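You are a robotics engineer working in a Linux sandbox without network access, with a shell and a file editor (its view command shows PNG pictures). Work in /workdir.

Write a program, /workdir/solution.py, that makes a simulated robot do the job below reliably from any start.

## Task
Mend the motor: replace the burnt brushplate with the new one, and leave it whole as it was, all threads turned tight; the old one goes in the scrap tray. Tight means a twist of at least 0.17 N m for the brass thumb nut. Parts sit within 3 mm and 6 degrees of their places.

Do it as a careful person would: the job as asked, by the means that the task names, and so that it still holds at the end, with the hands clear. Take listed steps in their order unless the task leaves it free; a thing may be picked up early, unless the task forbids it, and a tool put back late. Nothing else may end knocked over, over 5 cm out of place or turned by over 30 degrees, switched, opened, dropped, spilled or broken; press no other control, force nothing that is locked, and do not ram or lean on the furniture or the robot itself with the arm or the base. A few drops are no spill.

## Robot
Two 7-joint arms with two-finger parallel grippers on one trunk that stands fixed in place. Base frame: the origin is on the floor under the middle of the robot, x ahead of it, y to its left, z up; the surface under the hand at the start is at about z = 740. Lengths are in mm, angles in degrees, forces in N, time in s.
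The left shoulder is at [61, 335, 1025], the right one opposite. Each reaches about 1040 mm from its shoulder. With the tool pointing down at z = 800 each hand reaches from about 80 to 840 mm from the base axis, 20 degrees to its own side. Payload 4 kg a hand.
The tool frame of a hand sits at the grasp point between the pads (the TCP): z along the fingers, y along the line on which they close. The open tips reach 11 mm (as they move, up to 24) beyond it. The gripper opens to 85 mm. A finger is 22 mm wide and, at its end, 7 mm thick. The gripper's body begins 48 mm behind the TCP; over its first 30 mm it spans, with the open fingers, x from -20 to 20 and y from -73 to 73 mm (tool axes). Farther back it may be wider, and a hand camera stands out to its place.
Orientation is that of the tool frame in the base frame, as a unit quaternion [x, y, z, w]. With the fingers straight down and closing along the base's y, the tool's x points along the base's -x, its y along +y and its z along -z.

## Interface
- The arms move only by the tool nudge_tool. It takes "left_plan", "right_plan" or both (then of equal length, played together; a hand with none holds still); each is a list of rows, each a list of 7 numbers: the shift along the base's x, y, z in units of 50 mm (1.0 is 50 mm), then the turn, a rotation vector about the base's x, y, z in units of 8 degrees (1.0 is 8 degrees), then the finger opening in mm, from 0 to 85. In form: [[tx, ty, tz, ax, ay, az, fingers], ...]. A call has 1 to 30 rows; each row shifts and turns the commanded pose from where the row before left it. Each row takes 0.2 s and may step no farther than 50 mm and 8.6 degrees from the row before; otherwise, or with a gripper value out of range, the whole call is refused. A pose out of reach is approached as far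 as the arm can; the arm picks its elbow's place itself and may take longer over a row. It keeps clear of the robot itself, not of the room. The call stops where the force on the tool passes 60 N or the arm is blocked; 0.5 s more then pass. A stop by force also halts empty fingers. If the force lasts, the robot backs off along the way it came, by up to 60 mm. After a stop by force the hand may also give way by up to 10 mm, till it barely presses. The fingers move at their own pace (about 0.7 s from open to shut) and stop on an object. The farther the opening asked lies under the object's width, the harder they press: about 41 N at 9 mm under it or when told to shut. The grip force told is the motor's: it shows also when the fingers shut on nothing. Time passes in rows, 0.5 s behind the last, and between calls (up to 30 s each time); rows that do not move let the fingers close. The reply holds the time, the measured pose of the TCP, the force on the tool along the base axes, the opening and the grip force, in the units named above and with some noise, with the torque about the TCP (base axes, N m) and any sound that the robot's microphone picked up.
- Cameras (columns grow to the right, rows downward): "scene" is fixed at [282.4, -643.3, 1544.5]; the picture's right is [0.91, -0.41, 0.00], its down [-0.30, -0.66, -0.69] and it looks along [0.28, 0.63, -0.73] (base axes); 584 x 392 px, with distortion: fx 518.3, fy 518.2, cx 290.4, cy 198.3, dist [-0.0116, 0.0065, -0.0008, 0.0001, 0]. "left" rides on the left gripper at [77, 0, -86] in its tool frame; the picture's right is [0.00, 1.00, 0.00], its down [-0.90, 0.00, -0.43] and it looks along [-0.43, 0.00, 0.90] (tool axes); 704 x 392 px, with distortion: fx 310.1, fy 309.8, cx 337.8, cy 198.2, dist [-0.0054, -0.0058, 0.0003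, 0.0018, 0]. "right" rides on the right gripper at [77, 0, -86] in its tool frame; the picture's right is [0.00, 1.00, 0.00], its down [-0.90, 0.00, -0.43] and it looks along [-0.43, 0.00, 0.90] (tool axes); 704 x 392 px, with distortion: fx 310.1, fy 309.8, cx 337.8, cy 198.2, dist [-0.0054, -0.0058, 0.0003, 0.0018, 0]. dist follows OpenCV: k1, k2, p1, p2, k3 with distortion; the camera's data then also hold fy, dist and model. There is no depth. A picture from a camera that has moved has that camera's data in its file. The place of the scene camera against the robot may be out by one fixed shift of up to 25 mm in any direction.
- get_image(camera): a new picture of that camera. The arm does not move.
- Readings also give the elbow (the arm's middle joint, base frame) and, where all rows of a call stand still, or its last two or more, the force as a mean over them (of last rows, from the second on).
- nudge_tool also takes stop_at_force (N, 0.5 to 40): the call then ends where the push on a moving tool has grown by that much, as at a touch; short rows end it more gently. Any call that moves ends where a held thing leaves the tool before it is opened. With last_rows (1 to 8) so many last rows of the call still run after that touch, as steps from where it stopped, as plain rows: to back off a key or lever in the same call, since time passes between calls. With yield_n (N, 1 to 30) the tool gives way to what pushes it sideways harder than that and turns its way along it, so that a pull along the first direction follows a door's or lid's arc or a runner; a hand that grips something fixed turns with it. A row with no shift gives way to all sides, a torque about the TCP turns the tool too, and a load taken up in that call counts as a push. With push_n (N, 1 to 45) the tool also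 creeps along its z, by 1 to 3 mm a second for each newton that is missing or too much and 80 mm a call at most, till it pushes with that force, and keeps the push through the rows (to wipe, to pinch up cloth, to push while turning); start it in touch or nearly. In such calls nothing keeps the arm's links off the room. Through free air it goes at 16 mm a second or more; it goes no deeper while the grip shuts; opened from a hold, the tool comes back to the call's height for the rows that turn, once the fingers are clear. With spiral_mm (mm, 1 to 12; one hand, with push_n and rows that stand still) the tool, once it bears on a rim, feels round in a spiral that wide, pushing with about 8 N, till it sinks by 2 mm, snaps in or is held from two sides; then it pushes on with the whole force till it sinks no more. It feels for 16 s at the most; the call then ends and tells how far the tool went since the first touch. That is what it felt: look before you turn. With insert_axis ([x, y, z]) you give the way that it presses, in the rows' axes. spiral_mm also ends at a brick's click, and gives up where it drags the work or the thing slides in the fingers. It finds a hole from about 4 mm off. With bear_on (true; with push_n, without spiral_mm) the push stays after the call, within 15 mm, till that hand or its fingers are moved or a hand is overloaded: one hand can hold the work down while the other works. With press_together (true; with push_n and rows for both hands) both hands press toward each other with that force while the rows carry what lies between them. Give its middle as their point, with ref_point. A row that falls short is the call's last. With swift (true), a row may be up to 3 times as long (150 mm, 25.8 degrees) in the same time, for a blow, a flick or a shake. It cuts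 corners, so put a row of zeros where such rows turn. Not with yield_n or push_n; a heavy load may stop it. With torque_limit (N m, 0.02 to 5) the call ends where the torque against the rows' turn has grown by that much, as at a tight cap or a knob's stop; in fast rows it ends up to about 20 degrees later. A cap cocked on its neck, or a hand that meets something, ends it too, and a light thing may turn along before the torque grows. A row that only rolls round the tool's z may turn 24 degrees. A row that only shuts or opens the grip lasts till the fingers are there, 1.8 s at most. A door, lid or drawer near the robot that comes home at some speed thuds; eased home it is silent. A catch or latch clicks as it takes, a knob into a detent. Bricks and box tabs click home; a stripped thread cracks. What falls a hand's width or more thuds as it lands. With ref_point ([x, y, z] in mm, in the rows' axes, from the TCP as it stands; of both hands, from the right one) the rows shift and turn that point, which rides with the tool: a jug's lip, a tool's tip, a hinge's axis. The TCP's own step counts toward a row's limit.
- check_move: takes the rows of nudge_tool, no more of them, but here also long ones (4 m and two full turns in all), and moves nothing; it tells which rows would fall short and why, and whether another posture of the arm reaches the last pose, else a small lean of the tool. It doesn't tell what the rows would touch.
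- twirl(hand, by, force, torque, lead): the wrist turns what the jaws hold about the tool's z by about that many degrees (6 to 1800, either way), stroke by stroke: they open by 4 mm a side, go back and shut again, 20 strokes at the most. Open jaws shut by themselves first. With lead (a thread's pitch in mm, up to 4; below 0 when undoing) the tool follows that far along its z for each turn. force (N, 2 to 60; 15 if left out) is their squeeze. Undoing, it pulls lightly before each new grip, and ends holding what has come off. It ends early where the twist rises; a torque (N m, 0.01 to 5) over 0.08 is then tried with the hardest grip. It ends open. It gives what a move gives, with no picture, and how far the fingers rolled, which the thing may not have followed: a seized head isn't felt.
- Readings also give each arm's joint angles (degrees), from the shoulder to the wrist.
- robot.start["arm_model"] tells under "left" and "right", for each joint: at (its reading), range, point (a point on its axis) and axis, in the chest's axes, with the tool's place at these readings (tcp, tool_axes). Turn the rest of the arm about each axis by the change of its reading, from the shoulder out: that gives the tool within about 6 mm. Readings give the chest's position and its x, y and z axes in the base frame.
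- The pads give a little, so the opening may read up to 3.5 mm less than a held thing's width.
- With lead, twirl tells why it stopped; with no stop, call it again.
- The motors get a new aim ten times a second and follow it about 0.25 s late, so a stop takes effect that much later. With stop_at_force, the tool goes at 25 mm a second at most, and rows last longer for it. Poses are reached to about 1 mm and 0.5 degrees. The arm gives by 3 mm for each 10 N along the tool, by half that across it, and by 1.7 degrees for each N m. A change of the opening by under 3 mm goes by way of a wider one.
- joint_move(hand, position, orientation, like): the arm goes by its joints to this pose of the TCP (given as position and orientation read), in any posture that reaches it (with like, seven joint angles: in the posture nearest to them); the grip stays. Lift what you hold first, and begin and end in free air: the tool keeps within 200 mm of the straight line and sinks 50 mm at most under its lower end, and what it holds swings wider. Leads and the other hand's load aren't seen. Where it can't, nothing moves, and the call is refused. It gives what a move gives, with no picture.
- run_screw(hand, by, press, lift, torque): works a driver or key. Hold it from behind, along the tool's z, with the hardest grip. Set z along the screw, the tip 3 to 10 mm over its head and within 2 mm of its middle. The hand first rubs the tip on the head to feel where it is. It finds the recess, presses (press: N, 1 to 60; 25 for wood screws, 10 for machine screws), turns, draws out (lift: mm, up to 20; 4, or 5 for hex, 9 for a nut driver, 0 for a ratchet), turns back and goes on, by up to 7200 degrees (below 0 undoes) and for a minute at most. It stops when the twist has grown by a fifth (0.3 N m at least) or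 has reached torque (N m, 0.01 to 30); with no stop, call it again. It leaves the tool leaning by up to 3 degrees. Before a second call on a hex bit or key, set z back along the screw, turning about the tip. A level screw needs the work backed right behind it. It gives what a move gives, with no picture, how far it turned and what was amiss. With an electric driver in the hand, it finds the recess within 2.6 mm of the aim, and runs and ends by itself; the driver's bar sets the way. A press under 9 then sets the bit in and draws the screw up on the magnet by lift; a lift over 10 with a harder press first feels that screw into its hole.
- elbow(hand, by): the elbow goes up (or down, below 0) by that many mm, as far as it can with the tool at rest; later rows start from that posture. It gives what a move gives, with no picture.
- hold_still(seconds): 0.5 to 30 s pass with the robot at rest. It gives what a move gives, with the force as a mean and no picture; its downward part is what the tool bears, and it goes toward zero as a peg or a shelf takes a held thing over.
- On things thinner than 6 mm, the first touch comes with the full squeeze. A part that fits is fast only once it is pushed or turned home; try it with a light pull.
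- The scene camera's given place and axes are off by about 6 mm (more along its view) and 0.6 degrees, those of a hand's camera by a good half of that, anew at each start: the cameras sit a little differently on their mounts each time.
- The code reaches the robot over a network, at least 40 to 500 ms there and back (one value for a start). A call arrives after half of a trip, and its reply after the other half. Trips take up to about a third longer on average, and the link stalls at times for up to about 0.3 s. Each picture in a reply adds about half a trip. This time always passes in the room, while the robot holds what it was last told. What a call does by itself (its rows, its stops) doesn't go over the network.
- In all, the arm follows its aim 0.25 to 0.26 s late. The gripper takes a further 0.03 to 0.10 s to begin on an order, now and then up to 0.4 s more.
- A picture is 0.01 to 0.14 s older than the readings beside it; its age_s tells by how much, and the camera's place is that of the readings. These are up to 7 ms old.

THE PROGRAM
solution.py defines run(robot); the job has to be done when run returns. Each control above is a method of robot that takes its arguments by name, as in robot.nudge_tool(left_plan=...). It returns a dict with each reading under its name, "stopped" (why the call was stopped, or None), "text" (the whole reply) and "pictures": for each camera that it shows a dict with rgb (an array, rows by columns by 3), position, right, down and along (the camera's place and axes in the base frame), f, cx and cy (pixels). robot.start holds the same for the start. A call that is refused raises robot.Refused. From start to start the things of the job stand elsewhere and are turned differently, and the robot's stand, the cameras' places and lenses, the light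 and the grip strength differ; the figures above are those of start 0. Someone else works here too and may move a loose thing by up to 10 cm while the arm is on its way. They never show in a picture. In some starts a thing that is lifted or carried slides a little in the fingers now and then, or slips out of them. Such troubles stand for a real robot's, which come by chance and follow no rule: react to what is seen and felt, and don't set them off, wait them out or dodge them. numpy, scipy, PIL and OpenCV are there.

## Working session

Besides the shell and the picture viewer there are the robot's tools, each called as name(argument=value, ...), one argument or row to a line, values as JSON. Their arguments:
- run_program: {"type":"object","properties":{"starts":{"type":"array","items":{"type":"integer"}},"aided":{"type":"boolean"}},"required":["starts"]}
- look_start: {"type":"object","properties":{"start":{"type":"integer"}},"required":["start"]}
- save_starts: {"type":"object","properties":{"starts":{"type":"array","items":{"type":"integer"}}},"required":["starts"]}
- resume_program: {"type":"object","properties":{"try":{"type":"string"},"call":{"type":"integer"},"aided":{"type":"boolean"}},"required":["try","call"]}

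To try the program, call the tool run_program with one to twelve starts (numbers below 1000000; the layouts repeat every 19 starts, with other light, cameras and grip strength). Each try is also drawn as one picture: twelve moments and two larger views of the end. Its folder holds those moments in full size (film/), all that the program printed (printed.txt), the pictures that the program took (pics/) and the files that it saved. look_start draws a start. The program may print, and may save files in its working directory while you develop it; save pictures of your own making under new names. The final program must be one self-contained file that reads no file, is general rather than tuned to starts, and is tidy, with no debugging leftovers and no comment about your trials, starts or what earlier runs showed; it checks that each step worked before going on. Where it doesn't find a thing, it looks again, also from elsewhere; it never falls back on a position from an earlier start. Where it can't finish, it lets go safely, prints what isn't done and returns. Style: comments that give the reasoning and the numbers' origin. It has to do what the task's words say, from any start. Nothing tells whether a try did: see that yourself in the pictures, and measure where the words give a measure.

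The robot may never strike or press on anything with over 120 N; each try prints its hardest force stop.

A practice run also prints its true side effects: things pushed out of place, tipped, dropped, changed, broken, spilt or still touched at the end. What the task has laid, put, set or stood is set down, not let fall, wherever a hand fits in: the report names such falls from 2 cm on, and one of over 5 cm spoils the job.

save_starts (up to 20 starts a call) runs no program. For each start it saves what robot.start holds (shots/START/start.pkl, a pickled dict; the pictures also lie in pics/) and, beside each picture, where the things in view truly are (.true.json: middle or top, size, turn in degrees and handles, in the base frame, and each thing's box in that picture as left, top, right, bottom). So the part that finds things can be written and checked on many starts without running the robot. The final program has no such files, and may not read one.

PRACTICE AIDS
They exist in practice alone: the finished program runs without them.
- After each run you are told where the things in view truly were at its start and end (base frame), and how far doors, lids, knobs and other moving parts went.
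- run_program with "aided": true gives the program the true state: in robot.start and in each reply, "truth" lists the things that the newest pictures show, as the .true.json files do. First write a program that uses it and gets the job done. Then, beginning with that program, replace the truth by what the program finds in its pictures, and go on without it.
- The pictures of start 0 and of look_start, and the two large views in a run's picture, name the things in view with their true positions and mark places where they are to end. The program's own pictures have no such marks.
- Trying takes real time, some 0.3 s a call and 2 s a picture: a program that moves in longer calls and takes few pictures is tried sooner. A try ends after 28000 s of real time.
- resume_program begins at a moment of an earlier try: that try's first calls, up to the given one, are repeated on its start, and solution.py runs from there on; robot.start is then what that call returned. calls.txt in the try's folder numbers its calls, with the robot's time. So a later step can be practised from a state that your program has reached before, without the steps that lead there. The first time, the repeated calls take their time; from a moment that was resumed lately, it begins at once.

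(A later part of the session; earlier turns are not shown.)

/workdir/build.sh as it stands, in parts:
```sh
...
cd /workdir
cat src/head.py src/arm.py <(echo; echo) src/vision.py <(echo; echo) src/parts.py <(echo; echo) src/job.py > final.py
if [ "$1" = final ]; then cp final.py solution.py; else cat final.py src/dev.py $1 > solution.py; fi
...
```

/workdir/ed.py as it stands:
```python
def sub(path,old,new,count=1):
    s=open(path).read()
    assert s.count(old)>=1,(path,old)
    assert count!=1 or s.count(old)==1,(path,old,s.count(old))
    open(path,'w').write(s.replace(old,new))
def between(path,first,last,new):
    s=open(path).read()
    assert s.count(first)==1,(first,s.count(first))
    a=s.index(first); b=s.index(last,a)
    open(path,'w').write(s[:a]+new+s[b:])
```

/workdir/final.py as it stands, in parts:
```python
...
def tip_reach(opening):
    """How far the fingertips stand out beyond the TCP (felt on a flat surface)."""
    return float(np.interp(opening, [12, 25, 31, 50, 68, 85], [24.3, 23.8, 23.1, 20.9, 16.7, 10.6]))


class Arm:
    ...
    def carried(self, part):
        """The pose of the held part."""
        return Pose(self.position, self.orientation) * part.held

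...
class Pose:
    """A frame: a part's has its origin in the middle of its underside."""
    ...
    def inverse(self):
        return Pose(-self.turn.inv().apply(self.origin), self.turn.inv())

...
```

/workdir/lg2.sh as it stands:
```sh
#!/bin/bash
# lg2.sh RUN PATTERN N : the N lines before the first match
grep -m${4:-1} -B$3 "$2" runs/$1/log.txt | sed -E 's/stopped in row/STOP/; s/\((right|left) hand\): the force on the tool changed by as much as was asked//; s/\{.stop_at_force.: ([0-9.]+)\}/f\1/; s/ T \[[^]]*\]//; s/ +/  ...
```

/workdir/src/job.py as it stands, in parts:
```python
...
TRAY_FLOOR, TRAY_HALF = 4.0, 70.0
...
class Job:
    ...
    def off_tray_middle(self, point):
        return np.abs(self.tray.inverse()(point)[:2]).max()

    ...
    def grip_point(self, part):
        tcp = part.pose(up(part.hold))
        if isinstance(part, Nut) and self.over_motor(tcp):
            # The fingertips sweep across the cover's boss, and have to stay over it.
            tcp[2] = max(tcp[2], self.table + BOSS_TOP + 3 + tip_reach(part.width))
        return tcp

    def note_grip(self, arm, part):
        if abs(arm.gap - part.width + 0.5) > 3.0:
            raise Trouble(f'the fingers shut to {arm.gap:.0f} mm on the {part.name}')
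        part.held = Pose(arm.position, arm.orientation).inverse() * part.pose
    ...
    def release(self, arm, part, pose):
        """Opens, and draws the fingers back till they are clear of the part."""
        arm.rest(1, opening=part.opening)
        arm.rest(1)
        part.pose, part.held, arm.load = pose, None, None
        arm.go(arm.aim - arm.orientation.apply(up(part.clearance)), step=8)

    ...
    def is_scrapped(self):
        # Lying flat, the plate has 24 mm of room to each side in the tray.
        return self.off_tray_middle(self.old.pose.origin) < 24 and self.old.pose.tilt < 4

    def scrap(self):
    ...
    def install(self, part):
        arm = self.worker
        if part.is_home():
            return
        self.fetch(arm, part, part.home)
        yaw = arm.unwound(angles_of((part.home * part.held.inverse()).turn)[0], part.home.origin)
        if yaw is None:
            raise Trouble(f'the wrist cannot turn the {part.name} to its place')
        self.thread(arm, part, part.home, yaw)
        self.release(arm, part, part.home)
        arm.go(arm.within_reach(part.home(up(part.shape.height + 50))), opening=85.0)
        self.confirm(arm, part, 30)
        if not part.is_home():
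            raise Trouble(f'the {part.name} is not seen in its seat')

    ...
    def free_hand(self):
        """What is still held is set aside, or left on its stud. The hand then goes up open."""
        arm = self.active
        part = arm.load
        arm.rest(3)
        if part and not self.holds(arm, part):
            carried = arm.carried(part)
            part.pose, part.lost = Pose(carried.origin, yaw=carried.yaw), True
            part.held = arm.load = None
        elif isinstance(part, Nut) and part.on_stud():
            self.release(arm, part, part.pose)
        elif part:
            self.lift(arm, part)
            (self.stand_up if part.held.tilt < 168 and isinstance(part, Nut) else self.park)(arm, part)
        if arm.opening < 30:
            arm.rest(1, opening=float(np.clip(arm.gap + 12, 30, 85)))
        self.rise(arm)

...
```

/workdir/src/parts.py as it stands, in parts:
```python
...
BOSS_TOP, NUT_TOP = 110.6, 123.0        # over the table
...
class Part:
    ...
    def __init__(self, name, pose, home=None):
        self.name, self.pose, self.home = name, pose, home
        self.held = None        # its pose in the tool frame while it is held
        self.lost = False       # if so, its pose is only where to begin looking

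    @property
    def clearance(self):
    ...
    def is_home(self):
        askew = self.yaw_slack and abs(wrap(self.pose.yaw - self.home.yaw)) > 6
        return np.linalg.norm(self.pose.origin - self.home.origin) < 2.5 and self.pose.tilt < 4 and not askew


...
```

```bash
cd /workdir && for s in 47 49 55; do echo == $s; ./lg2.sh 024_start$s "left the tool" 12 | cut -c1-200; done; echo; ./lg2.sh 024_start47 "stops short" 34 | cut -c1-200
```

```text
== 47
[147 407.4] nudge r 2 [634.3 0.5 849.6] d [-0.6 0.1 0.9] [-44.9 0. 0.3] F [0.7, 0.0, 0.5] gap 80.3 0.0 J7 [46. 34. 78. 90.]
[148 409.2] nudge r 4 f6.0 [634.9 0.6 835.8] d [-0. 0.2 -0.5] [-44.9 0. 0.3] F [0.2, -1.3, -0.2] gap 80.3 0.0 J7 [47. 35. 77. 90.]
[149 411.1] nudge r 1 [635.1 0.7 836.4] d [0.2 0.2 0.4] [-44.9 0. 0.3] F [-0.5, 0.5, -0.3] gap 68.1 32.3 J7 [47. 35. 77. 90.]
[150 412.5] nudge r 2 [635.1 0.7 836.4] d [0.2 0.2 0.4] [-44.9 0. 0.3] F [0.2, 0.6, -0.7] gap 68.1 33.1 J7 [47. 35. 77. 90.]
[150 412.5] > lift burnt brushplate
[151 415.3] nudge r 9 f20.0 [635.5 1.6 872.5] d [0.6 1.1 0.5] [-44.9 0. 0.3] F [-0.1, -0.9, -1.1] gap 68.1 32.9 J7 [44. 34. 81. 91.]
[152 416.9] nudge r 3 [634.4 1.1 909.8] d [-0.8 0.2 -0.3] [-45. 0. -0.1] F [0.4, 0.1, -1.1] gap 68.1 32.6 J7 [39. 33. 87. 92.]
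[152 416.9] > check_tray
[153 419.3] nudge r 7 [638.6 -15.2 940.7] d [0.6 0.2 0.6] [-0.7 -0. 0.1] F [-1.4, -0.8, -0.8] gap 68.1 33.0 J7 [ 37. 39. 92. 137.]
[154 419.3] picture check_tray
[154 419.3] < check_tray (array([ 639.8, -201.3, 744.1]), [])
[154 419.3] > set_down burnt brushplate
[155 422.6] nudge r 6 [ 640.8 -202.1 909.7] d [ 1. -0.8 -0.4] [-0.9 -0. 0.3] F [0.2, -1.1, 0.6] gap 0.2 15.4 J7 [ 63. 39. 78. 144.] heard: thud STOP 6 (right hand): the held thing left the tool
== 49
[ 44 136.8] nudge l 1 [535.4 -38.7 878.9] d [ 0.5 -1. -2.8] [-70.7 0.2 -0. ] F [0.5, 0.6, 0.1] gap 37.8 0.1 J7 [ 67. -52. 82. -116.]
[ 45 143.1] nudge l 15 [535.9 -38.2 879.3] d [ 1. -0.5 1.1] [-22.8 -0.3 0.2] F [1.6, 2.8, 1.6] gap 24.7 33.6 J7 [ 63. 55. 84. 135.]
[ 46 148.9] nudge l 15 [535.4 -39.5 883.2] d [ 0.5 -1.8 0. ] [-70.7 -0.1 0.2] F [1.4, -0.1, -0.5] gap 24.7 34.1 J7 [ 66. -50. 82. -118.]
[ 47 150.5] nudge l 4 f4.0 [535.5 -39.2 888.3] d [ 0.6 -1.5 0.2] [-70.8 -0.1 0.2] F [-0.3, -1.3, 0.0] gap 24.7 34.0 J7 [ 66. -50. 82. -118.]
[ 47 150.5] > lift right nut
[ 48 151.6] nudge l 2 [535.7 -39. 910. ] d [ 0.6 -0.7 -0. ] [-70.7 0. 0.2] F [-0.2, 0.3, 0.4] gap 24.7 33.8 J7 [ 64. -48. 85. -119.]
[ 48 151.6] > set_down right nut
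[ 49 158.7] nudge l 30 [439.3 -84.4 910.6] d [ 1.4 -0.7 0.6] [38.1 -0.1 -0.1] F [0.4, -0.2, -0.5] gap 24.0 33.4 J7 [73. -6. 67. 99.]
[ 50 160.4] nudge l 5 [426.7 -90.1 910.4] d [ 1.8 -0.4 0.4] [ 4.2 -0. -0.1] F [0.0, -0.5, -0.5] gap 16.4 1.9 J7 [ 74. -0. 66. 127.] heard: thud
[ 50 160.4] > measure_hold right nut
[ 50 160.4] TROUBLE the right nut has slipped out of the fingers
[ 50 160.4] > free_hand
[ 51 161.5] nudge l 3 [426.6 -90. 910.3] d [ 1.6 -0.3 0.3] [ 4.4 -0. -0.1] F [0.8, -0.1, 0.4] gap 0.1 27.7 J7 [ 74. -0. 66. 127.] STOP 2 (left hand): the held thing left the tool
== 55
[151 395.9] nudge l 4 f6.0 [585.5 -0.6 836. ] d [ 0.6 -0.9 0. ] [44.5 -0. -0.1] F [0.5, 0.8, 0.3] gap 80.1 0.0 J7 [ 62. -5. 65. 106.]
[152 397.9] nudge l 1 [585.5 -0.5 836.8] d [ 0.3 -0.3 0.8] [44.5 -0. -0.1] F [0.1, -0.3, -0.7] gap 67.7 42.8 J7 [ 62. -5. 65. 106.]
[153 399.1] nudge l 2 [585.4 -0.5 836.8] d [ 0.2 -0.3 0.8] [44.5 -0. -0.1] F [0.2, 0.4, 0.1] gap 67.7 42.3 J7 [ 62. -5. 65. 106.]
[153 399.1] > lift burnt brushplate
[154 401.8] nudge l 9 f20.0 [585.7 0. 872.3] d [0.5 0.2 0.3] [44.5 -0. -0.1] F [-1.0, -0.6, -0.9] gap 67.7 42.5 J7 [ 60. -4. 70. 106.]
[155 403.3] nudge l 3 [584.6 1.1 909.2] d [-0.8 1.2 -0.6] [44.5 -0. -0.1] F [-0.4, -0.4, -1.3] gap 67.7 42.5 J7 [ 57. -4. 74. 106.]
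[155 403.3] > set_down burnt brushplate
[156 405.6] nudge l 7 [383.6 158.7 908.6] d [-1.3 -1.6 -1.2] [-0.5 0.1 -0.1] F [0.0, -0.7, -1.1] gap 67.7 42.3 J7 [113. 3. 49. 150.]
[156 405.6] > measure_hold burnt brushplate
[157 405.6] picture measure_hold
[157 405.6] < measure_hold held [ 1.3 0.1 22. ] [44.6 -0. -0.1] burnt brushplate: est [382.4 158.7 886.6] -45.0 0.2 truth []
[158 408.4] nudge l 5 [384.4 160. 808.5] d [-1.7 -0.3 0.7] [-0.5 0.1 -0.1] F [0.7, 0.0, 0.6] gap 67.2 0.1 J7 [120. 5. 30. 148.]
[159 409.5] nudge l 9 f4.0 [384.6 160.3 806.9] d [-1.5 0. 41.1] [-0.5 0. -0.1] F [1.2, -0.9, -0.9] gap 0.3 34.5 J7 [120. 5. 30. 148.] STOP 2 (left hand): the held thing left the tool

[188 489.6] nudge l 8 [ 381.1 399.5 1069.8] d [ 1.1 -0.5 -0.3] [17.7 0.1 0.1] F [0.2, 0.3, -0.1] gap 85.3 0.1 J7 [ 98. 31. 88. 136.]
[189 493.5] nudge r 14 [395.4 142.8 910.4] d [0.2 1.3 0.3] [-88.9 0.2 -0.2] F [0.5, 0.6, 0.0] gap 85.2 0.2 J7 [68. 8. 70. 31.]
[190 495.5] nudge r 5 [396.5 141.2 806.5] d [ 1.3 -0.3 1.2] [-88.7 0.2 -0.2] F [0.7, 0.1, 0.1] gap 85.2 0.0 J7 [74. 10. 56. 30.]
[190 495.5] > confirm new brushplate
[191 495.5] picture confirm
[191 495.5] < confirm new brushplate: est [395.4 141.8 740.1] -43.4 0.0 truth []
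[191 495.5] > grip new brushplate
[192 498.1] nudge r 3 [397.1 140.9 774.7] d [ 1.7 -0.9 1. ] [-88.2 -0. -0.2] F [0.0, -0.6, -0.2] gap 80.0 0.1 J7 [76. 11. 52. 30.]
[193 499.5] nudge r 2 [397.1 140.9 775. ] d [ 1.4 -0.8 1.1] [-88.2 -0. -0.2] F [-0.6, 0.1, 0.3] gap 80.0 0.0 J7 [76. 11. 52. 30.]
[194 501.3] nudge r 4 f6.0 [395.2 139.5 762. ] d [-0.2 -2.3 0.7] [-88.2 -0. -0.2] F [0.4, -0.2, -0.2] gap 80.0 0.0 J7 [77. 11. 50. 30.]
[195 503.2] nudge r 1 [395.2 139.6 763.4] d [-0.1 -0.6 1.6] [-88.2 -0. -0.2] F [0.0, -0.6, 2.3] gap 68.2 32.1 J7 [77. 11. 50. 30.]
[196 504.7] nudge r 2 [395.4 139.7 763.4] d [ 0.1 -0.5 1.6] [-88.2 -0. -0.2] F [-0.1, -1.3, 3.6] gap 68.2 32.4 J7 [77. 11. 50. 30.]
[196 504.7] > lift new brushplate
[197 506.4] nudge r 4 f20.0 [395.1 140. 776.6] d [-0.2 -0.2 0.8] [-88.2 -0. 0. ] F [0.8, -0.2, -0.9] gap 68.2 31.9 J7 [76. 9. 52. 31.]
[198 508.6] nudge r 6 [395.9 140.3 911.2] d [0.7 0.2 1.1] [-88.2 -0. 0. ] F [0.3, 0.2, 0.4] gap 68.2 32.3 J7 [68. 8. 69. 32.]
[198 508.6] > thread new brushplate
[199 512.0] nudge r 8 [635.5 0.2 909.7] d [ 0.6 -0.2 -0.4] [-44.7 0.2 -0.3] F [-0.4, 0.6, 0.1] gap 68.2 32.0 J7 [39. 17. 85. 99.]
[199 512.0] > measure_hold new brushplate
[200 512.0] picture measure_hold
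[200 512.0] < measure_hold held [ 1.4 0.1 23.3] [-44.7 0.1 -0.1] new brushplate: est [634.6 1.1 886.4] 0.1 0.3 truth []
[201 515.7] nudge r 5 [636.1 0.4 877.3] d [0.2 1. 0.9] [-44.7 0.2 -0.3] F [0.4, -1.0, 0.9] gap 68.2 32.7 J7 [43. 17. 80. 98.]
[202 518.3] nudge r 8 f4.0 [635.3 -0.6 866.4] d [-0.6 0. 1. ] [-44.2 0.2 -0.3] F [0.1, 1.0, -0.4] gap 68.2 32.3 J7 [44. 18. 78. 98.]
[203 522.3] nudge r 15 f7.0 [636.1 -1. 841.9] d [ 0.5 -0.4 6. ] [-44.2 0.2 -0.2] F [-0.4, 0.3, 1.1] gap 68.2 32.4 J7 [46. 18. 75. 98.] STOP 15 
[204 524.0] nudge r 3 [636.1 -1. 842. ] d [ 0.3 -0.2 0.1] [-44.2 0.2 -0.2] F [0.7, -0.3, -0.4] gap 68.2 32.3 J7 [46. 18. 75. 98.]
[205 525.4] nudge r 2 [635.9 -1.1 842.6] d [-0.1 -0.3 0.2] [-44. 0.2 -0.3] F [0.1, -0.2, -0.5] gap 68.2 32.4 J7 [46. 18. 76. 98.]
[206 527.5] nudge r 4 f9.0 [635.9 -1.1 841.9] d [-0. -0.3 6. ] [-44.2 0.3 -0. ] F [0.8, -0.6, -0.8] gap 68.2 32.7 J7 [47. 18. 75. 98.] STOP 4 
[207 529.0] nudge r 3 [635.9 -0.9 841.8] d [-0. 0. -0.1] [-44.2 0.3 -0. ] F [-0.2, -0.8, -0.4] gap 68.2 32.5 J7 [47. 18. 75. 98.]
[208 530.4] nudge r 2 [635.9 -0.9 841.9] d [ 0. 0.2 -0.5] [-44.2 0.3 -0. ] F [-0.7, -1.1, 0.3] gap 68.2 32.5 J7 [47. 18. 75. 98.]
[209 532.3] nudge r 4 f12.0 [635.8 -1. 841.8] d [-0.1 0.1 5.9] [-44.2 0.3 -0. ] F [0.3, -0.2, 8.8] gap 68.2 32.7 J7 [47. 18. 75. 98.]
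[210 533.9] nudge r 3 [635.8 -1. 841.8] d [-0.1 0.1 5.9] [-44.2 0.3 -0. ] F [0.1, 0.8, 6.7] gap 68.2 32.7 J7 [47. 18. 75. 98.]
[211 535.4] nudge r 2 [635.8 -1. 841.8] d [-0.1 -0.1 5.4] [-44.2 0.3 -0. ] F [0.1, 0.4, 7.4] gap 68.2 32.9 J7 [47. 18. 75. 98.]
[212 536.6] nudge r 1 f15.0 [635.8 -1. 841.8] d [-0.1 -0.1 5.9] [-44.2 0.3 -0. ] F [-0.4, -1.3, 8.9] gap 68.2 32.7 J7 [47. 18. 75. 98.]
[213 538.2] nudge r 3 [635.8 -1. 841.8] d [-0.1 -0.1 5.9] [-44.2 0.3 -0. ] F [0.4, 0.2, 7.2] gap 68.2 32.4 J7 [47. 18. 75. 98.]
[214 539.6] nudge r 2 [636. -0.8 841.8] d [0. 0.1 5.4] [-44.3 0.3 -0. ] F [-2.1, -1.5, 9.7] gap 68.2 32.5 J7 [46. 18. 75. 98.]
[214 539.6] TROUBLE the new brushplate stops short of its seat
```

View /workdir/runs/024_start48/film.png

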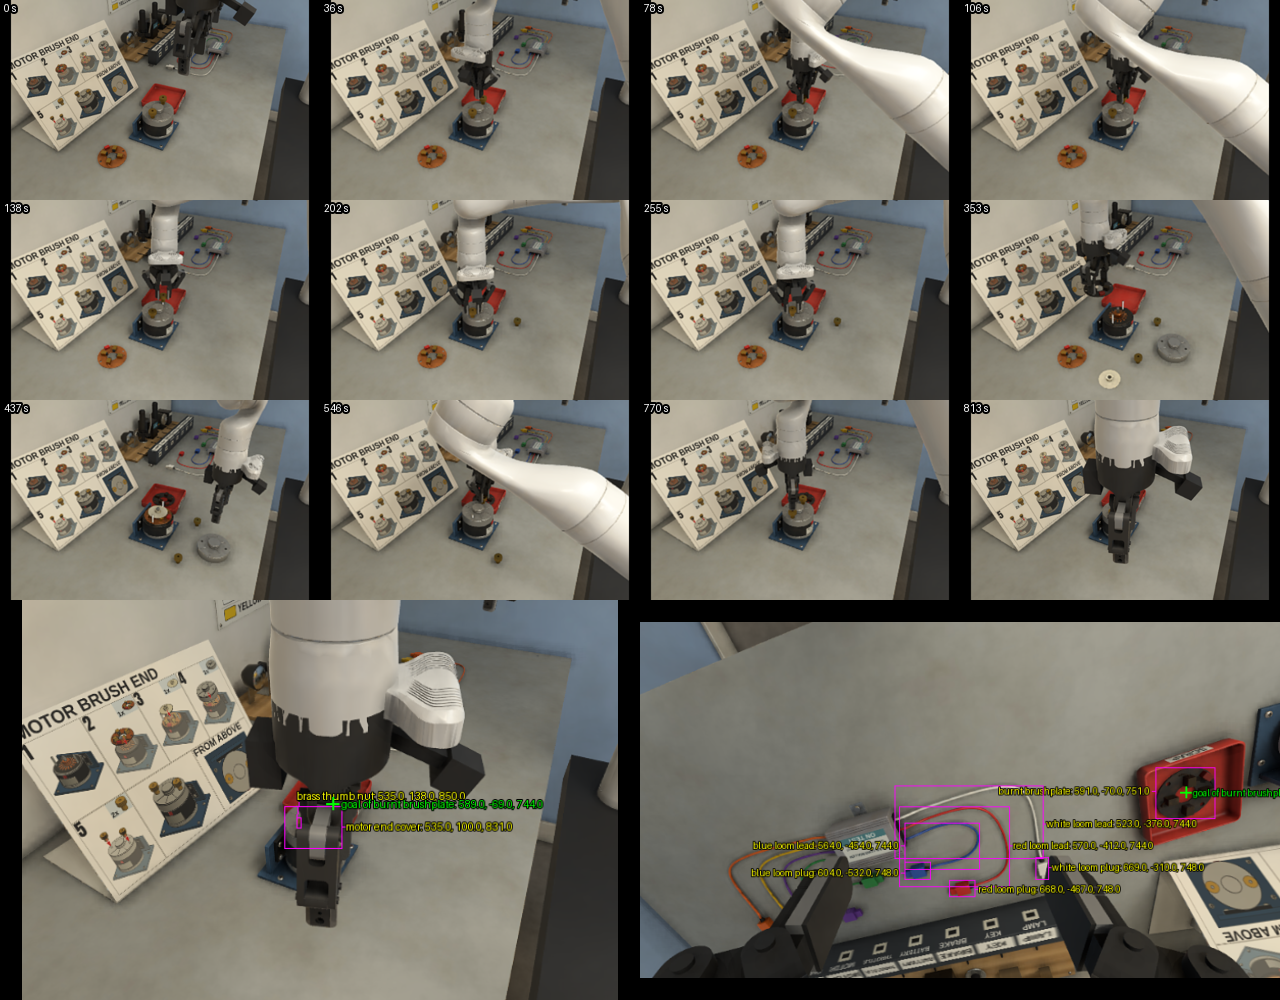

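```bash
cd /workdir && python3 - <<'E'
from ed import *
sub('src/parts.py', "        self.lost = False       # if so, its pose is only where to begin looking\n",
 "        self.lost = False       # if so, its pose is only where to begin looking\n        self.fell = False       # it slipped out, and has not been set down since\n")
sub('src/job.py', "            part.pose, part.lost = Pose(carried.origin, yaw=carried.yaw), True\n",
 "            part.pose, part.lost, part.fell = Pose(carried.origin, yaw=carried.yaw), True, True\n")
sub('src/job.py', "        part.pose, part.held, arm.load = pose, None, None\n", "        part.pose, part.fell = pose, False\n        part.held = arm.load = None\n")
sub('src/job.py', '''        return self.off_tray_middle(self.old.pose.origin) < 24 and self.old.pose.tilt < 4
''', '''        return self.off_tray_middle(self.old.pose.origin) < 24 and self.old.pose.tilt < 4 and not self.old.fell
''')
sub('src/job.py', '''        if part.is_home():
            return
''', '''        if part.is_home() and not part.fell:
            return
''')
sub('src/job.py', '''            tcp[2] = max(tcp[2], self.table + BOSS_TOP + 3 + tip_reach(part.width))
''', '''            tcp[2] = max(tcp[2], self.table + BOSS_TOP + 3 + tip_reach(part.width))
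        if isinstance(part, Plate) and self.off_tray_middle(tcp) < TRAY_HALF:
            # The open fingers stand 3 mm out beyond a plate, so they keep off the tray's wall.
            off = self.tray.inverse()(tcp) * [1, 1, 0]
            tcp -= self.tray.turn.apply(np.clip(off - np.clip(off, -15, 15), -3.5, 3.5))
''')
E
./build.sh; grep -n "left the tool" runs/024_start4[79]/calls.txt | cut -c1-200;  grep -n "left the tool" runs/024_start49/log.txt | cut -c1-100; sed -n 150,158p runs/024_start47/calls.txt | cut -c1-160
```

```text
1669 solution.py
72:[ 51  161.5]   nudge l 3  [426.6 -90.  910.3] d [ 1.6 -0.3  0.3] [ 4.4 -0.  -0.1] F [0.8, -0.1, 0
275:[182  430.2]    nudge r 5  [ 616.4 -192.2  850.3] d [-1.4 -1.2 31.6] [-0.  -1.9 -0.1] F [0.6, -0
276:[182  430.2]    TROUBLE right arm stopped in row 4 (right hand): the held thing left the tool
150 412.5 s nudge_tool
151 415.3 s nudge_tool
152 416.9 s nudge_tool
153 419.3 s nudge_tool
154 419.9 s get_image
155 422.6 s nudge_tool
156 424.1 s nudge_tool
157 425.7 s nudge_tool
158 427.4 s nudge_tool
```

run_program(
  starts=[47,49,56,57,58,59,60,61,62,63,64,65],
)

```text
start 47: the program ran to its end; ended at 1180 s after 451 calls; force stops 0; side effects: none; picture: runs/025_start47/film.png
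truly, at the start (base frame, mm): new brushplate middle [692.0, 136.0, 747.0], turned 91.0 degrees; motor end cover middle [635.0, 0.0, 831.0], turned -90.0 degrees; brass thumb nut middle [635.0, 38.0, 850.0], turned -90.0 degrees; brass thumb nut middle [635.0, -38.0, 850.0], turned -90.0 degrees; scrap tray top [638.0, -198.0, 744.0], turned -104.0 degrees; scrap tray middle [638.0, -198.0, 752.0], turned -104.0 degrees; white loom lead middle [624.0, -476.0, 744.0]; white loom plug middle [769.0, -410.0, 748.0], turned -90.0 degrees; red loom lead middle [670.0, -511.0, 744.0]
truly, at the end (base frame, mm): new brushplate middle [636.0, 0.0, 822.0], turned -90.0 degrees; insulating disc middle [635.0, 0.0, 835.0], turned -91.0 degrees; motor end cover middle [635.0, 1.0, 831.0], turned -91.0 degrees; brass thumb nut middle [635.0, 38.0, 850.0], turned -85.0 degrees; brass thumb nut middle [635.0, -38.0, 850.0], turned 32.0 degrees; burnt brushplate middle [641.0, -202.0, 751.0], turned -46.0 degrees; scrap tray top [638.0, -198.0, 744.0], turned -104.0 degrees; white loom lead middle [624.0, -476.0, 744.0]
screw on the right nut: the right nut has slipped out of the fingers
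calls 451 pictures 46 time 1179.6

start 49: the program ran to its end; ended at 936 s after 390 calls; force stops 0; side effects: none; picture: runs/025_start49/film.png
truly, at the start (base frame, mm): new brushplate middle [509.0, 250.0, 747.0], turned 97.0 degrees; motor end cover middle [535.0, 0.0, 831.0], turned -90.0 degrees; brass thumb nut middle [535.0, 38.0, 850.0], turned -90.0 degrees; brass thumb nut middle [535.0, -38.0, 850.0], turned -90.0 degrees; scrap tray top [617.0, -192.0, 744.0], turned -83.0 degrees; scrap tray middle [617.0, -192.0, 752.0], turned -83.0 degrees
truly, at the end (base frame, mm): motor end cover middle [535.0, 0.0, 831.0], turned -90.0 degrees; brass thumb nut middle [535.0, 38.0, 850.0], turned -113.0 degrees; brass thumb nut middle [535.0, -38.0, 850.0], turned -92.0 degrees; burnt brushplate middle [617.0, -191.0, 751.0], turned -134.0 degrees; scrap tray top [617.0, -192.0, 744.0], turned -83.0 degrees; white loom lead middle [524.0, -476.0, 744.0]; red loom lead middle [570.0, -511.0, 744.0]; blue loom lead middle [565.0, -554.0, 744.0]; white loom plug middle [669.0, -410.0, 748.0], turned -90.0 degrees
calls 390 pictures 41 time 936.2

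start 56: the program ran to its end; ended at 839 s after 362 calls; force stops 0; side effects: none; picture: runs/025_start56/film.png
truly, at the start (base frame, mm): new brushplate middle [563.0, 96.0, 747.0], turned 73.0 degrees; motor end cover middle [585.0, -50.0, 831.0], turned -90.0 degrees; brass thumb nut middle [585.0, -12.0, 850.0], turned -90.0 degrees; brass thumb nut middle [585.0, -88.0, 850.0], turned -90.0 degrees; scrap tray top [620.0, -313.0, 744.0], turned -91.0 degrees; scrap tray middle [620.0, -313.0, 752.0], turned -91.0 degrees
truly, at the end (base frame, mm): new brushplate middle [585.0, -51.0, 822.0], turned -91.0 degrees; motor end cover middle [585.0, -50.0, 831.0], turned -91.0 degrees; brass thumb nut middle [585.0, -12.0, 850.0], turned -86.0 degrees; brass thumb nut middle [585.0, -88.0, 850.0], turned -93.0 degrees; burnt brushplate middle [622.0, -313.0, 751.0], turned -60.0 degrees; scrap tray top [620.0, -313.0, 744.0], turned -91.0 degrees; white loom lead middle [574.0, -526.0, 744.0]; scrap tray middle [620.0, -313.0, 752.0], turned -91.0 degrees; red loom lead middle [620.0, -561.0, 744.0]; blue loom lead middle [615.0, -604.0, 744.0]
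fit the cover: the fingers shut to 0 mm on the cover
calls 362 pictures 36 time 839.0

start 57: the program ran to its end; ended at 884 s after 375 calls; force stops 0; side effects: none; picture: runs/025_start57/film.png
truly, at the start (base frame, mm): new brushplate middle [519.0, 130.0, 747.0], turned -38.0 degrees; motor end cover middle [635.0, -50.0, 831.0], turned -90.0 degrees; brass thumb nut middle [635.0, -12.0, 850.0], turned -90.0 degrees; brass thumb nut middle [635.0, -88.0, 850.0], turned -90.0 degrees; scrap tray top [656.0, -320.0, 744.0], turned -116.0 degrees
truly, at the end (base frame, mm): new brushplate middle [634.0, -50.0, 822.0], turned -90.0 degrees; motor end cover middle [635.0, -49.0, 831.0], turned -90.0 degrees; brass thumb nut middle [635.0, -12.0, 850.0], turned -89.0 degrees; brass thumb nut middle [635.0, -88.0, 850.0], turned -95.0 degrees; burnt brushplate middle [657.0, -324.0, 751.0], turned -60.0 degrees; scrap tray top [656.0, -320.0, 744.0], turned -116.0 degrees; white loom lead middle [624.0, -526.0, 744.0]; scrap tray middle [656.0, -320.0, 752.0], turned -116.0 degrees
put the burnt brushplate in the scrap tray: right arm stopped in row 9 (right hand): the held thing left the tool
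fit the new brushplate: right arm stopped in row 6 (right hand): the held thing left the tool
calls 375 pictures 38 time 884.3

start 58: the program ran to its end; ended at 768 s after 351 calls; force stops 0; side effects: none; picture: runs/025_start58/film.png
truly, at the start (base frame, mm): new brushplate middle [534.0, 190.0, 747.0], turned -143.0 degrees; motor end cover middle [585.0, 0.0, 831.0], turned -90.0 degrees; brass thumb nut middle [585.0, 38.0, 850.0], turned -90.0 degrees; brass thumb nut middle [585.0, -38.0, 850.0], turned -90.0 degrees; scrap tray top [563.0, -226.0, 744.0], turned -90.0 degrees; scrap tray middle [563.0, -226.0, 752.0], turned -90.0 degrees
truly, at the end (base frame, mm): new brushplate middle [585.0, 0.0, 822.0], turned -91.0 degrees; motor end cover middle [584.0, 1.0, 831.0], turned -91.0 degrees; brass thumb nut middle [585.0, 38.0, 850.0], turned -86.0 degrees; brass thumb nut middle [585.0, -38.0, 850.0], turned -90.0 degrees; burnt brushplate middle [566.0, -228.0, 751.0], turned -45.0 degrees; scrap tray top [563.0, -226.0, 744.0], turned -90.0 degrees; white loom lead middle [574.0, -476.0, 744.0]; scrap tray middle [563.0, -226.0, 752.0], turned -90.0 degrees; red loom lead middle [620.0, -511.0, 744.0]; blue loom lead middle [615.0, -554.0, 744.0]
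calls 351 pictures 35 time 767.9

start 59: the program ran to its end; ended at 1001 s after 426 calls; force stops 0; side effects: none; picture: runs/025_start59/film.png
truly, at the start (base frame, mm): new brushplate middle [591.0, 251.0, 747.0], turned 69.0 degrees; motor end cover middle [635.0, 50.0, 831.0], turned -90.0 degrees; brass thumb nut middle [635.0, 88.0, 850.0], turned -90.0 degrees; brass thumb nut middle [635.0, 12.0, 850.0], turned -90.0 degrees; scrap tray top [624.0, -188.0, 744.0], turned -89.0 degrees; scrap tray middle [624.0, -188.0, 752.0], turned -89.0 degrees
truly, at the end (base frame, mm): motor end cover middle [635.0, 50.0, 831.0], turned -89.0 degrees; brass thumb nut middle [635.0, 88.0, 850.0], turned -171.0 degrees; brass thumb nut middle [635.0, 12.0, 850.0], turned -115.0 degrees; burnt brushplate middle [627.0, -189.0, 751.0], turned -135.0 degrees; scrap tray top [624.0, -188.0, 744.0], turned -89.0 degrees; white loom lead middle [623.0, -426.0, 744.0]; red loom lead middle [670.0, -462.0, 744.0]; blue loom lead middle [664.0, -504.0, 744.0]
fit the new brushplate: left arm stopped in row 6 (left hand): the held thing left the tool
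fit the new brushplate: left arm stopped in row 6 (left hand): the held thing left the tool
calls 426 pictures 45 time 1001.1

start 60: the program ran to its end; ended at 92 s after 74 calls; force stops 0; side effects: none; picture: runs/025_start60/film.png
truly, at the start (base frame, mm): new brushplate middle [430.0, 82.0, 747.0], turned -2.0 degrees; motor end cover middle [585.0, -50.0, 831.0], turned -90.0 degrees; brass thumb nut middle [585.0, -12.0, 850.0], turned -90.0 degrees; brass thumb nut middle [585.0, -88.0, 850.0], turned -90.0 degrees; scrap tray top [513.0, -309.0, 744.0], turned -74.0 degrees; scrap tray middle [513.0, -309.0, 752.0], turned -74.0 degrees
truly, at the end (base frame, mm): new brushplate middle [430.0, 82.0, 747.0], turned -2.0 degrees; motor end cover middle [585.0, -50.0, 831.0], turned -90.0 degrees; brass thumb nut middle [585.0, -12.0, 850.0], turned -90.0 degrees; brass thumb nut middle [585.0, -88.0, 850.0], turned -90.0 degrees; scrap tray top [513.0, -309.0, 744.0], turned -74.0 degrees; scrap tray middle [513.0, -309.0, 752.0], turned -74.0 degrees; white loom lead middle [574.0, -526.0, 744.0]; red loom lead middle [620.0, -561.0, 744.0]; blue loom lead middle [615.0, -604.0, 744.0]
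find the motor: right arm stopped in row 8 (right hand): the arm was blocked
find the motor: right arm does not reach [ 509.   -0. 1030.]
find the motor: right arm does not reach [ 509.   -0. 1030.]
find the motor: right arm does not reach [ 509.   -0. 1030.]
find the motor: right arm does not reach [ 509.   -0. 1030.]
find the motor: right arm does not reach [ 509.   -0. 1030.]
find the motor: right arm does not reach [ 509.   -0. 1030.]
find the motor: right arm does not reach [ 509.   -0. 1030.]
find the motor: right arm does not reach [ 509.   -0. 1030.]
find the motor: right arm does not reach [ 509.   -0. 1030.]
find the motor: right arm does not reach [ 509.   -0. 1030.]
Not done: find the motor, and all that follows it.
calls 74 pictures 0 time 92.0

start 61: the program ran to its end; ended at 1100 s after 452 calls; force stops 0; side effects: none; picture: runs/025_start61/film.png
truly, at the start (base frame, mm): new brushplate middle [607.0, 261.0, 747.0], turned 163.0 degrees; motor end cover middle [635.0, 100.0, 831.0], turned -90.0 degrees; brass thumb nut middle [635.0, 138.0, 850.0], turned -90.0 degrees; brass thumb nut middle [635.0, 62.0, 850.0], turned -90.0 degrees; scrap tray top [719.0, -152.0, 744.0], turned -111.0 degrees; scrap tray middle [719.0, -152.0, 752.0], turned -111.0 degrees; white loom lead middle [624.0, -376.0, 744.0]
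truly, at the end (base frame, mm): motor end cover middle [634.0, 100.0, 831.0], turned -91.0 degrees; brass thumb nut middle [635.0, 138.0, 850.0], turned -165.0 degrees; brass thumb nut middle [635.0, 62.0, 850.0], turned -107.0 degrees; burnt brushplate middle [720.0, -153.0, 751.0], turned -135.0 degrees; scrap tray top [719.0, -152.0, 744.0], turned -111.0 degrees; white loom lead middle [624.0, -376.0, 744.0]; blue loom lead middle [665.0, -454.0, 744.0]; red loom lead middle [670.0, -411.0, 744.0]
take off the right nut: left arm does not reach [635.  62. 910.]
take off the right nut: the left arm cannot rise
take off the right nut: the left arm cannot rise
take off the right nut: the left arm cannot rise
take off the right nut: the left arm cannot rise
take off the right nut: the left arm cannot rise
take off the right nut: the left arm cannot rise
take off the right nut: the left arm cannot rise
take off the right nut: the left arm cannot rise
calls 452 pictures 41 time 1099.4

start 62: the program ran to its end; ended at 784 s after 346 calls; force stops 0; side effects: none; picture: runs/025_start62/film.png
truly, at the start (base frame, mm): new brushplate middle [534.0, 171.0, 747.0], turned -150.0 degrees; motor end cover middle [635.0, -50.0, 831.0], turned -90.0 degrees; brass thumb nut middle [635.0, -12.0, 850.0], turned -90.0 degrees; brass thumb nut middle [635.0, -88.0, 850.0], turned -90.0 degrees; scrap tray top [649.0, -314.0, 744.0], turned -55.0 degrees; scrap tray middle [649.0, -314.0, 752.0], turned -55.0 degrees
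truly, at the end (base frame, mm): new brushplate middle [635.0, -50.0, 822.0], turned -90.0 degrees; motor end cover middle [635.0, -49.0, 831.0], turned -91.0 degrees; brass thumb nut middle [635.0, -12.0, 850.0], turned -91.0 degrees; brass thumb nut middle [635.0, -88.0, 850.0], turned -93.0 degrees; burnt brushplate middle [650.0, -315.0, 751.0], turned -61.0 degrees; scrap tray top [649.0, -314.0, 744.0], turned -55.0 degrees; white loom lead middle [624.0, -526.0, 744.0]; scrap tray middle [649.0, -314.0, 752.0], turned -55.0 degrees
calls 346 pictures 34 time 783.6

start 63: the program ran to its end; ended at 1005 s after 420 calls; force stops 0; side effects: none; picture: runs/025_start63/film.png
truly, at the start (base frame, mm): new brushplate middle [527.0, 149.0, 747.0], turned -72.0 degrees; motor end cover middle [585.0, 0.0, 831.0], turned -90.0 degrees; brass thumb nut middle [585.0, 38.0, 850.0], turned -90.0 degrees; brass thumb nut middle [585.0, -38.0, 850.0], turned -90.0 degrees; scrap tray top [551.0, -255.0, 744.0], turned -94.0 degrees; scrap tray middle [551.0, -255.0, 752.0], turned -94.0 degrees; white loom lead middle [574.0, -476.0, 744.0]; white loom plug middle [719.0, -410.0, 748.0], turned -90.0 degrees; red loom lead middle [620.0, -511.0, 744.0]; blue loom lead middle [615.0, -554.0, 744.0]
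truly, at the end (base frame, mm): new brushplate middle [586.0, 1.0, 822.0], turned -90.0 degrees; motor end cover middle [585.0, 0.0, 831.0], turned -90.0 degrees; brass thumb nut middle [585.0, 38.0, 850.0], turned -86.0 degrees; brass thumb nut middle [585.0, -38.0, 850.0], turned -146.0 degrees; burnt brushplate middle [553.0, -256.0, 751.0], turned -45.0 degrees; scrap tray top [551.0, -255.0, 744.0], turned -94.0 degrees; white loom lead middle [574.0, -476.0, 744.0]; scrap tray middle [551.0, -255.0, 752.0], turned -94.0 degrees; red loom lead middle [620.0, -511.0, 744.0]; blue loom lead middle [615.0, -554.0, 744.0]
take off the right nut: the right nut has slipped out of the fingers
screw on the right nut: right arm stopped in row 6 (right hand): the held thing left the tool
calls 420 pictures 40 time 1004.7

start 64: the program ran to its end; ended at 933 s after 380 calls; force stops 0; side effects: none; picture: runs/025_start64/film.png
truly, at the start (base frame, mm): new brushplate middle [683.0, 157.0, 747.0], turned -41.0 degrees; motor end cover middle [585.0, -50.0, 831.0], turned -90.0 degrees; brass thumb nut middle [585.0, -12.0, 850.0], turned -90.0 degrees; brass thumb nut middle [585.0, -88.0, 850.0], turned -90.0 degrees; scrap tray top [517.0, -299.0, 744.0], turned -91.0 degrees; scrap tray middle [517.0, -299.0, 752.0], turned -91.0 degrees; white loom lead middle [573.0, -526.0, 744.0]; white loom plug middle [719.0, -460.0, 748.0], turned -90.0 degrees
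truly, at the end (base frame, mm): new brushplate middle [585.0, -50.0, 822.0], turned -90.0 degrees; insulating disc middle [585.0, -49.0, 835.0], turned -91.0 degrees; motor end cover middle [586.0, -50.0, 831.0], turned -90.0 degrees; brass thumb nut middle [585.0, -12.0, 850.0], turned -89.0 degrees; brass thumb nut middle [585.0, -88.0, 850.0], turned -90.0 degrees; burnt brushplate middle [520.0, -301.0, 751.0], turned -60.0 degrees; scrap tray top [517.0, -299.0, 744.0], turned -91.0 degrees; scrap tray middle [517.0, -299.0, 752.0], turned -91.0 degrees; white loom lead middle [573.0, -526.0, 744.0]; red loom lead middle [620.0, -562.0, 744.0]
calls 380 pictures 40 time 932.5

start 65: the program ran to its end; ended at 886 s after 348 calls; force stops 0; side effects: none; picture: runs/025_start65/film.png
truly, at the start (base frame, mm): new brushplate middle [537.0, 55.0, 747.0], turned 58.0 degrees; motor end cover middle [685.0, -50.0, 831.0], turned -90.0 degrees; brass thumb nut middle [685.0, -12.0, 850.0], turned -90.0 degrees; brass thumb nut middle [685.0, -88.0, 850.0], turned -90.0 degrees; scrap tray top [664.0, -315.0, 744.0], turned -106.0 degrees
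truly, at the end (base frame, mm): new brushplate middle [685.0, -50.0, 822.0], turned -91.0 degrees; motor end cover middle [684.0, -50.0, 831.0], turned -90.0 degrees; brass thumb nut middle [685.0, -12.0, 850.0], turned -92.0 degrees; brass thumb nut middle [685.0, -88.0, 850.0], turned -100.0 degrees; burnt brushplate middle [667.0, -318.0, 751.0], turned -60.0 degrees; scrap tray top [664.0, -315.0, 744.0], turned -106.0 degrees; scrap tray middle [664.0, -315.0, 752.0], turned -106.0 degrees
calls 348 pictures 34 time 885.9
```

```bash
cd /workdir; head -22 runs/025_start60/log.txt | sed -E 's/ T \[[^]]*\]//; s/ +/ /g' | cut -c1-420; python3 - <<'E'
import json,glob
print(glob.glob('runs/025_start60/*'),glob.glob('runs/025_start60/pics/*')[:10])
E
```

```text
[ 0 0.0] > find_motor
[ 0 0.0] > stand_back
[ 1 2.5] nudge l 7 [ 380.7 400.1 1072.9] d [0.7 0.1 2.9] [17.5 0.1 0.1] F [0.6, -0.3, -0.5] gap 85.1 0.0 J7 [ 98. 2. 78. 173.]
[ 2 9.7] nudge r 8 [ 489.7 -29.8 1040.2] d [-19.1 -29.5 10.2] [-0. 1. 2.7] F [0.1, 0.2, 0.7] gap 85.0 0.0 J7 [ 72. 52. 96. 110.] stops so far: 1 stopped in row 8 (right hand): the arm was blocked
[ 2 9.7] TROUBLE right arm stopped in row 8 (right hand): the arm was blocked
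[ 2 9.7] > find_motor
[ 3 10.7] nudge r 2 [ 489.7 -29.8 1040.1] d [-19.1 -29.5 10.1] [-0. 1. 2.7] F [-0.1, 0.0, 0.6] gap 85.0 0.1 J7 [ 72. 52. 96. 110.] right hand out of reach, approached as far as the arm can: row 1 (row 1: joint 1 at its end (1 is at the shoulder); short by 37.0 mm and 3.0 degrees) stops so far: 1
[ 4 11.6] nudge r 2 [ 489.7 -29.8 1040.1] d [-19.1 -29.6 10.1] [-0. 1. 2.7] F [0.5, -0.8, 0.1] gap 85.0 0.0 J7 [ 72. 52. 96. 110.] stops so far: 1
[ 5 12.4] nudge r 2 [ 489.7 -29.8 1040.1] d [-19.1 -29.5 10.1] [-0. 1. 2.7] F [0.4, -0.2, -0.1] gap 85.0 0.0 J7 [ 72. 52. 96. 110.] right hand out of reach, approached as far as the arm can: row 1 (row 1: joint 1 at its end (1 is at the shoulder); short by 37.0 mm and 3.0 degrees) stops so far: 1
[ 6 13.3] nudge r 2 [ 489.7 -29.8 1040.1] d [-19.1 -29.6 10.1] [-0. 1. 2.7] F [-0.1, 0.1, -0.1] gap 85.0 0.0 J7 [ 72. 52. 96. 110.] stops so far: 1
[ 7 14.1] nudge r 2 [ 489.7 -29.8 1040.1] d [-19.1 -29.5 10.1] [-0. 1. 2.7] F [-0.5, 0.1, -0.6] gap 85.0 0.1 J7 [ 72. 52. 96. 110.] right hand out of reach, approached as far as the arm can: row 1 (row 1: joint 1 at its end (1 is at the shoulder); short by 39.0 mm and 3.0 degrees) stops so far: 1
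[ 8 15.1] nudge r 2 [ 489.7 -29.8 1040.1] d [-19.1 -29.6 10.1] [-0. 1. 2.7] F [0.0, 0.1, -0.6] gap 85.0 0.0 J7 [ 72. 52. 96. 110.] stops so far: 1
[ 8 15.1] TROUBLE right arm does not reach [ 509. -0. 1030.]
[ 8 15.1] > find_motor
[ 9 16.0] nudge r 2 [ 489.7 -29.8 1040.1] d [-19.1 -29.5 10.1] [-0. 1. 2.7] F [0.5, 0.4, 0.2] gap 85.0 0.0 J7 [ 72. 52. 96. 110.] right hand out of reach, approached as far as the arm can: row 1 (row 1: joint 1 at its end (1 is at the shoulder); short by 35.0 mm and 3.0 degrees) stops so far: 1
[ 10 17.0] nudge r 2 [ 489.7 -29.8 1040.1] d [-19.1 -29.6 10.1] [-0. 1. 2.7] F [0.3, 0.7, -0.5] gap 85.0 0.1 J7 [ 72. 52. 96. 110.] stops so far: 1
[ 11 17.8] nudge r 2 [ 489.7 -29.8 1040.1] d [-19.1 -29.5 10.1] [-0. 1. 2.7] F [-0.1, 1.0, 1.3] gap 85.0 0.1 J7 [ 72. 52. 96. 110.] right hand out of reach, approached as far as the arm can: row 1 (row 1: joint 1 at its end (1 is at the shoulder); short by 35.0 mm and 3.0 degrees) stops so far: 1
[ 12 18.8] nudge r 2 [ 489.7 -29.8 1040.1] d [-19.1 -29.6 10.1] [-0. 1. 2.7] F [0.0, -0.5, 1.0] gap 85.0 0.0 J7 [ 72. 52. 96. 110.] stops so far: 1
[ 13 19.5] nudge r 2 [ 489.7 -29.8 1040.1] d [-19.1 -29.5 10.1] [-0. 1. 2.7] F [0.8, -0.4, 0.0] gap 85.0 0.0 J7 [ 72. 52. 96. 110.] right hand out of reach, approached as far as the arm can: row 1 (row 1: joint 1 at its end (1 is at the shoulder); short by 35.0 mm and 3.0 degrees) stops so far: 1
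[ 14 20.5] nudge r 2 [ 489.7 -29.8 1040.1] d [-19.1 -29.6 10.1] [-0. 1. 2.7] F [-0.5, -0.2, 0.0] gap 85.0 0.1 J7 [ 72. 52. 96. 110.] stops so far: 1
[ 14 20.5] TROUBLE right arm does not reach [ 509. -0. 1030.]
[ 14 20.5] > find_motor
['runs/025_start60/log.txt', 'runs/025_start60/film', 'runs/025_start60/calls.txt', 'runs/025_start60/solution.py', 'runs/025_start60/printed.txt', 'runs/025_start60/pics', 'runs/025_start60/film.png'] ['runs/025_start60/pics/000_scene.png', 'runs/025_start60/pics/000_left.json', 'runs/025_start60/pics/000_left.png', 'runs/025_start60/pics/000_scene.json', 'runs/025_start60/pics/000_right.png', 'runs/025_start60/pics/000_right.json']
```

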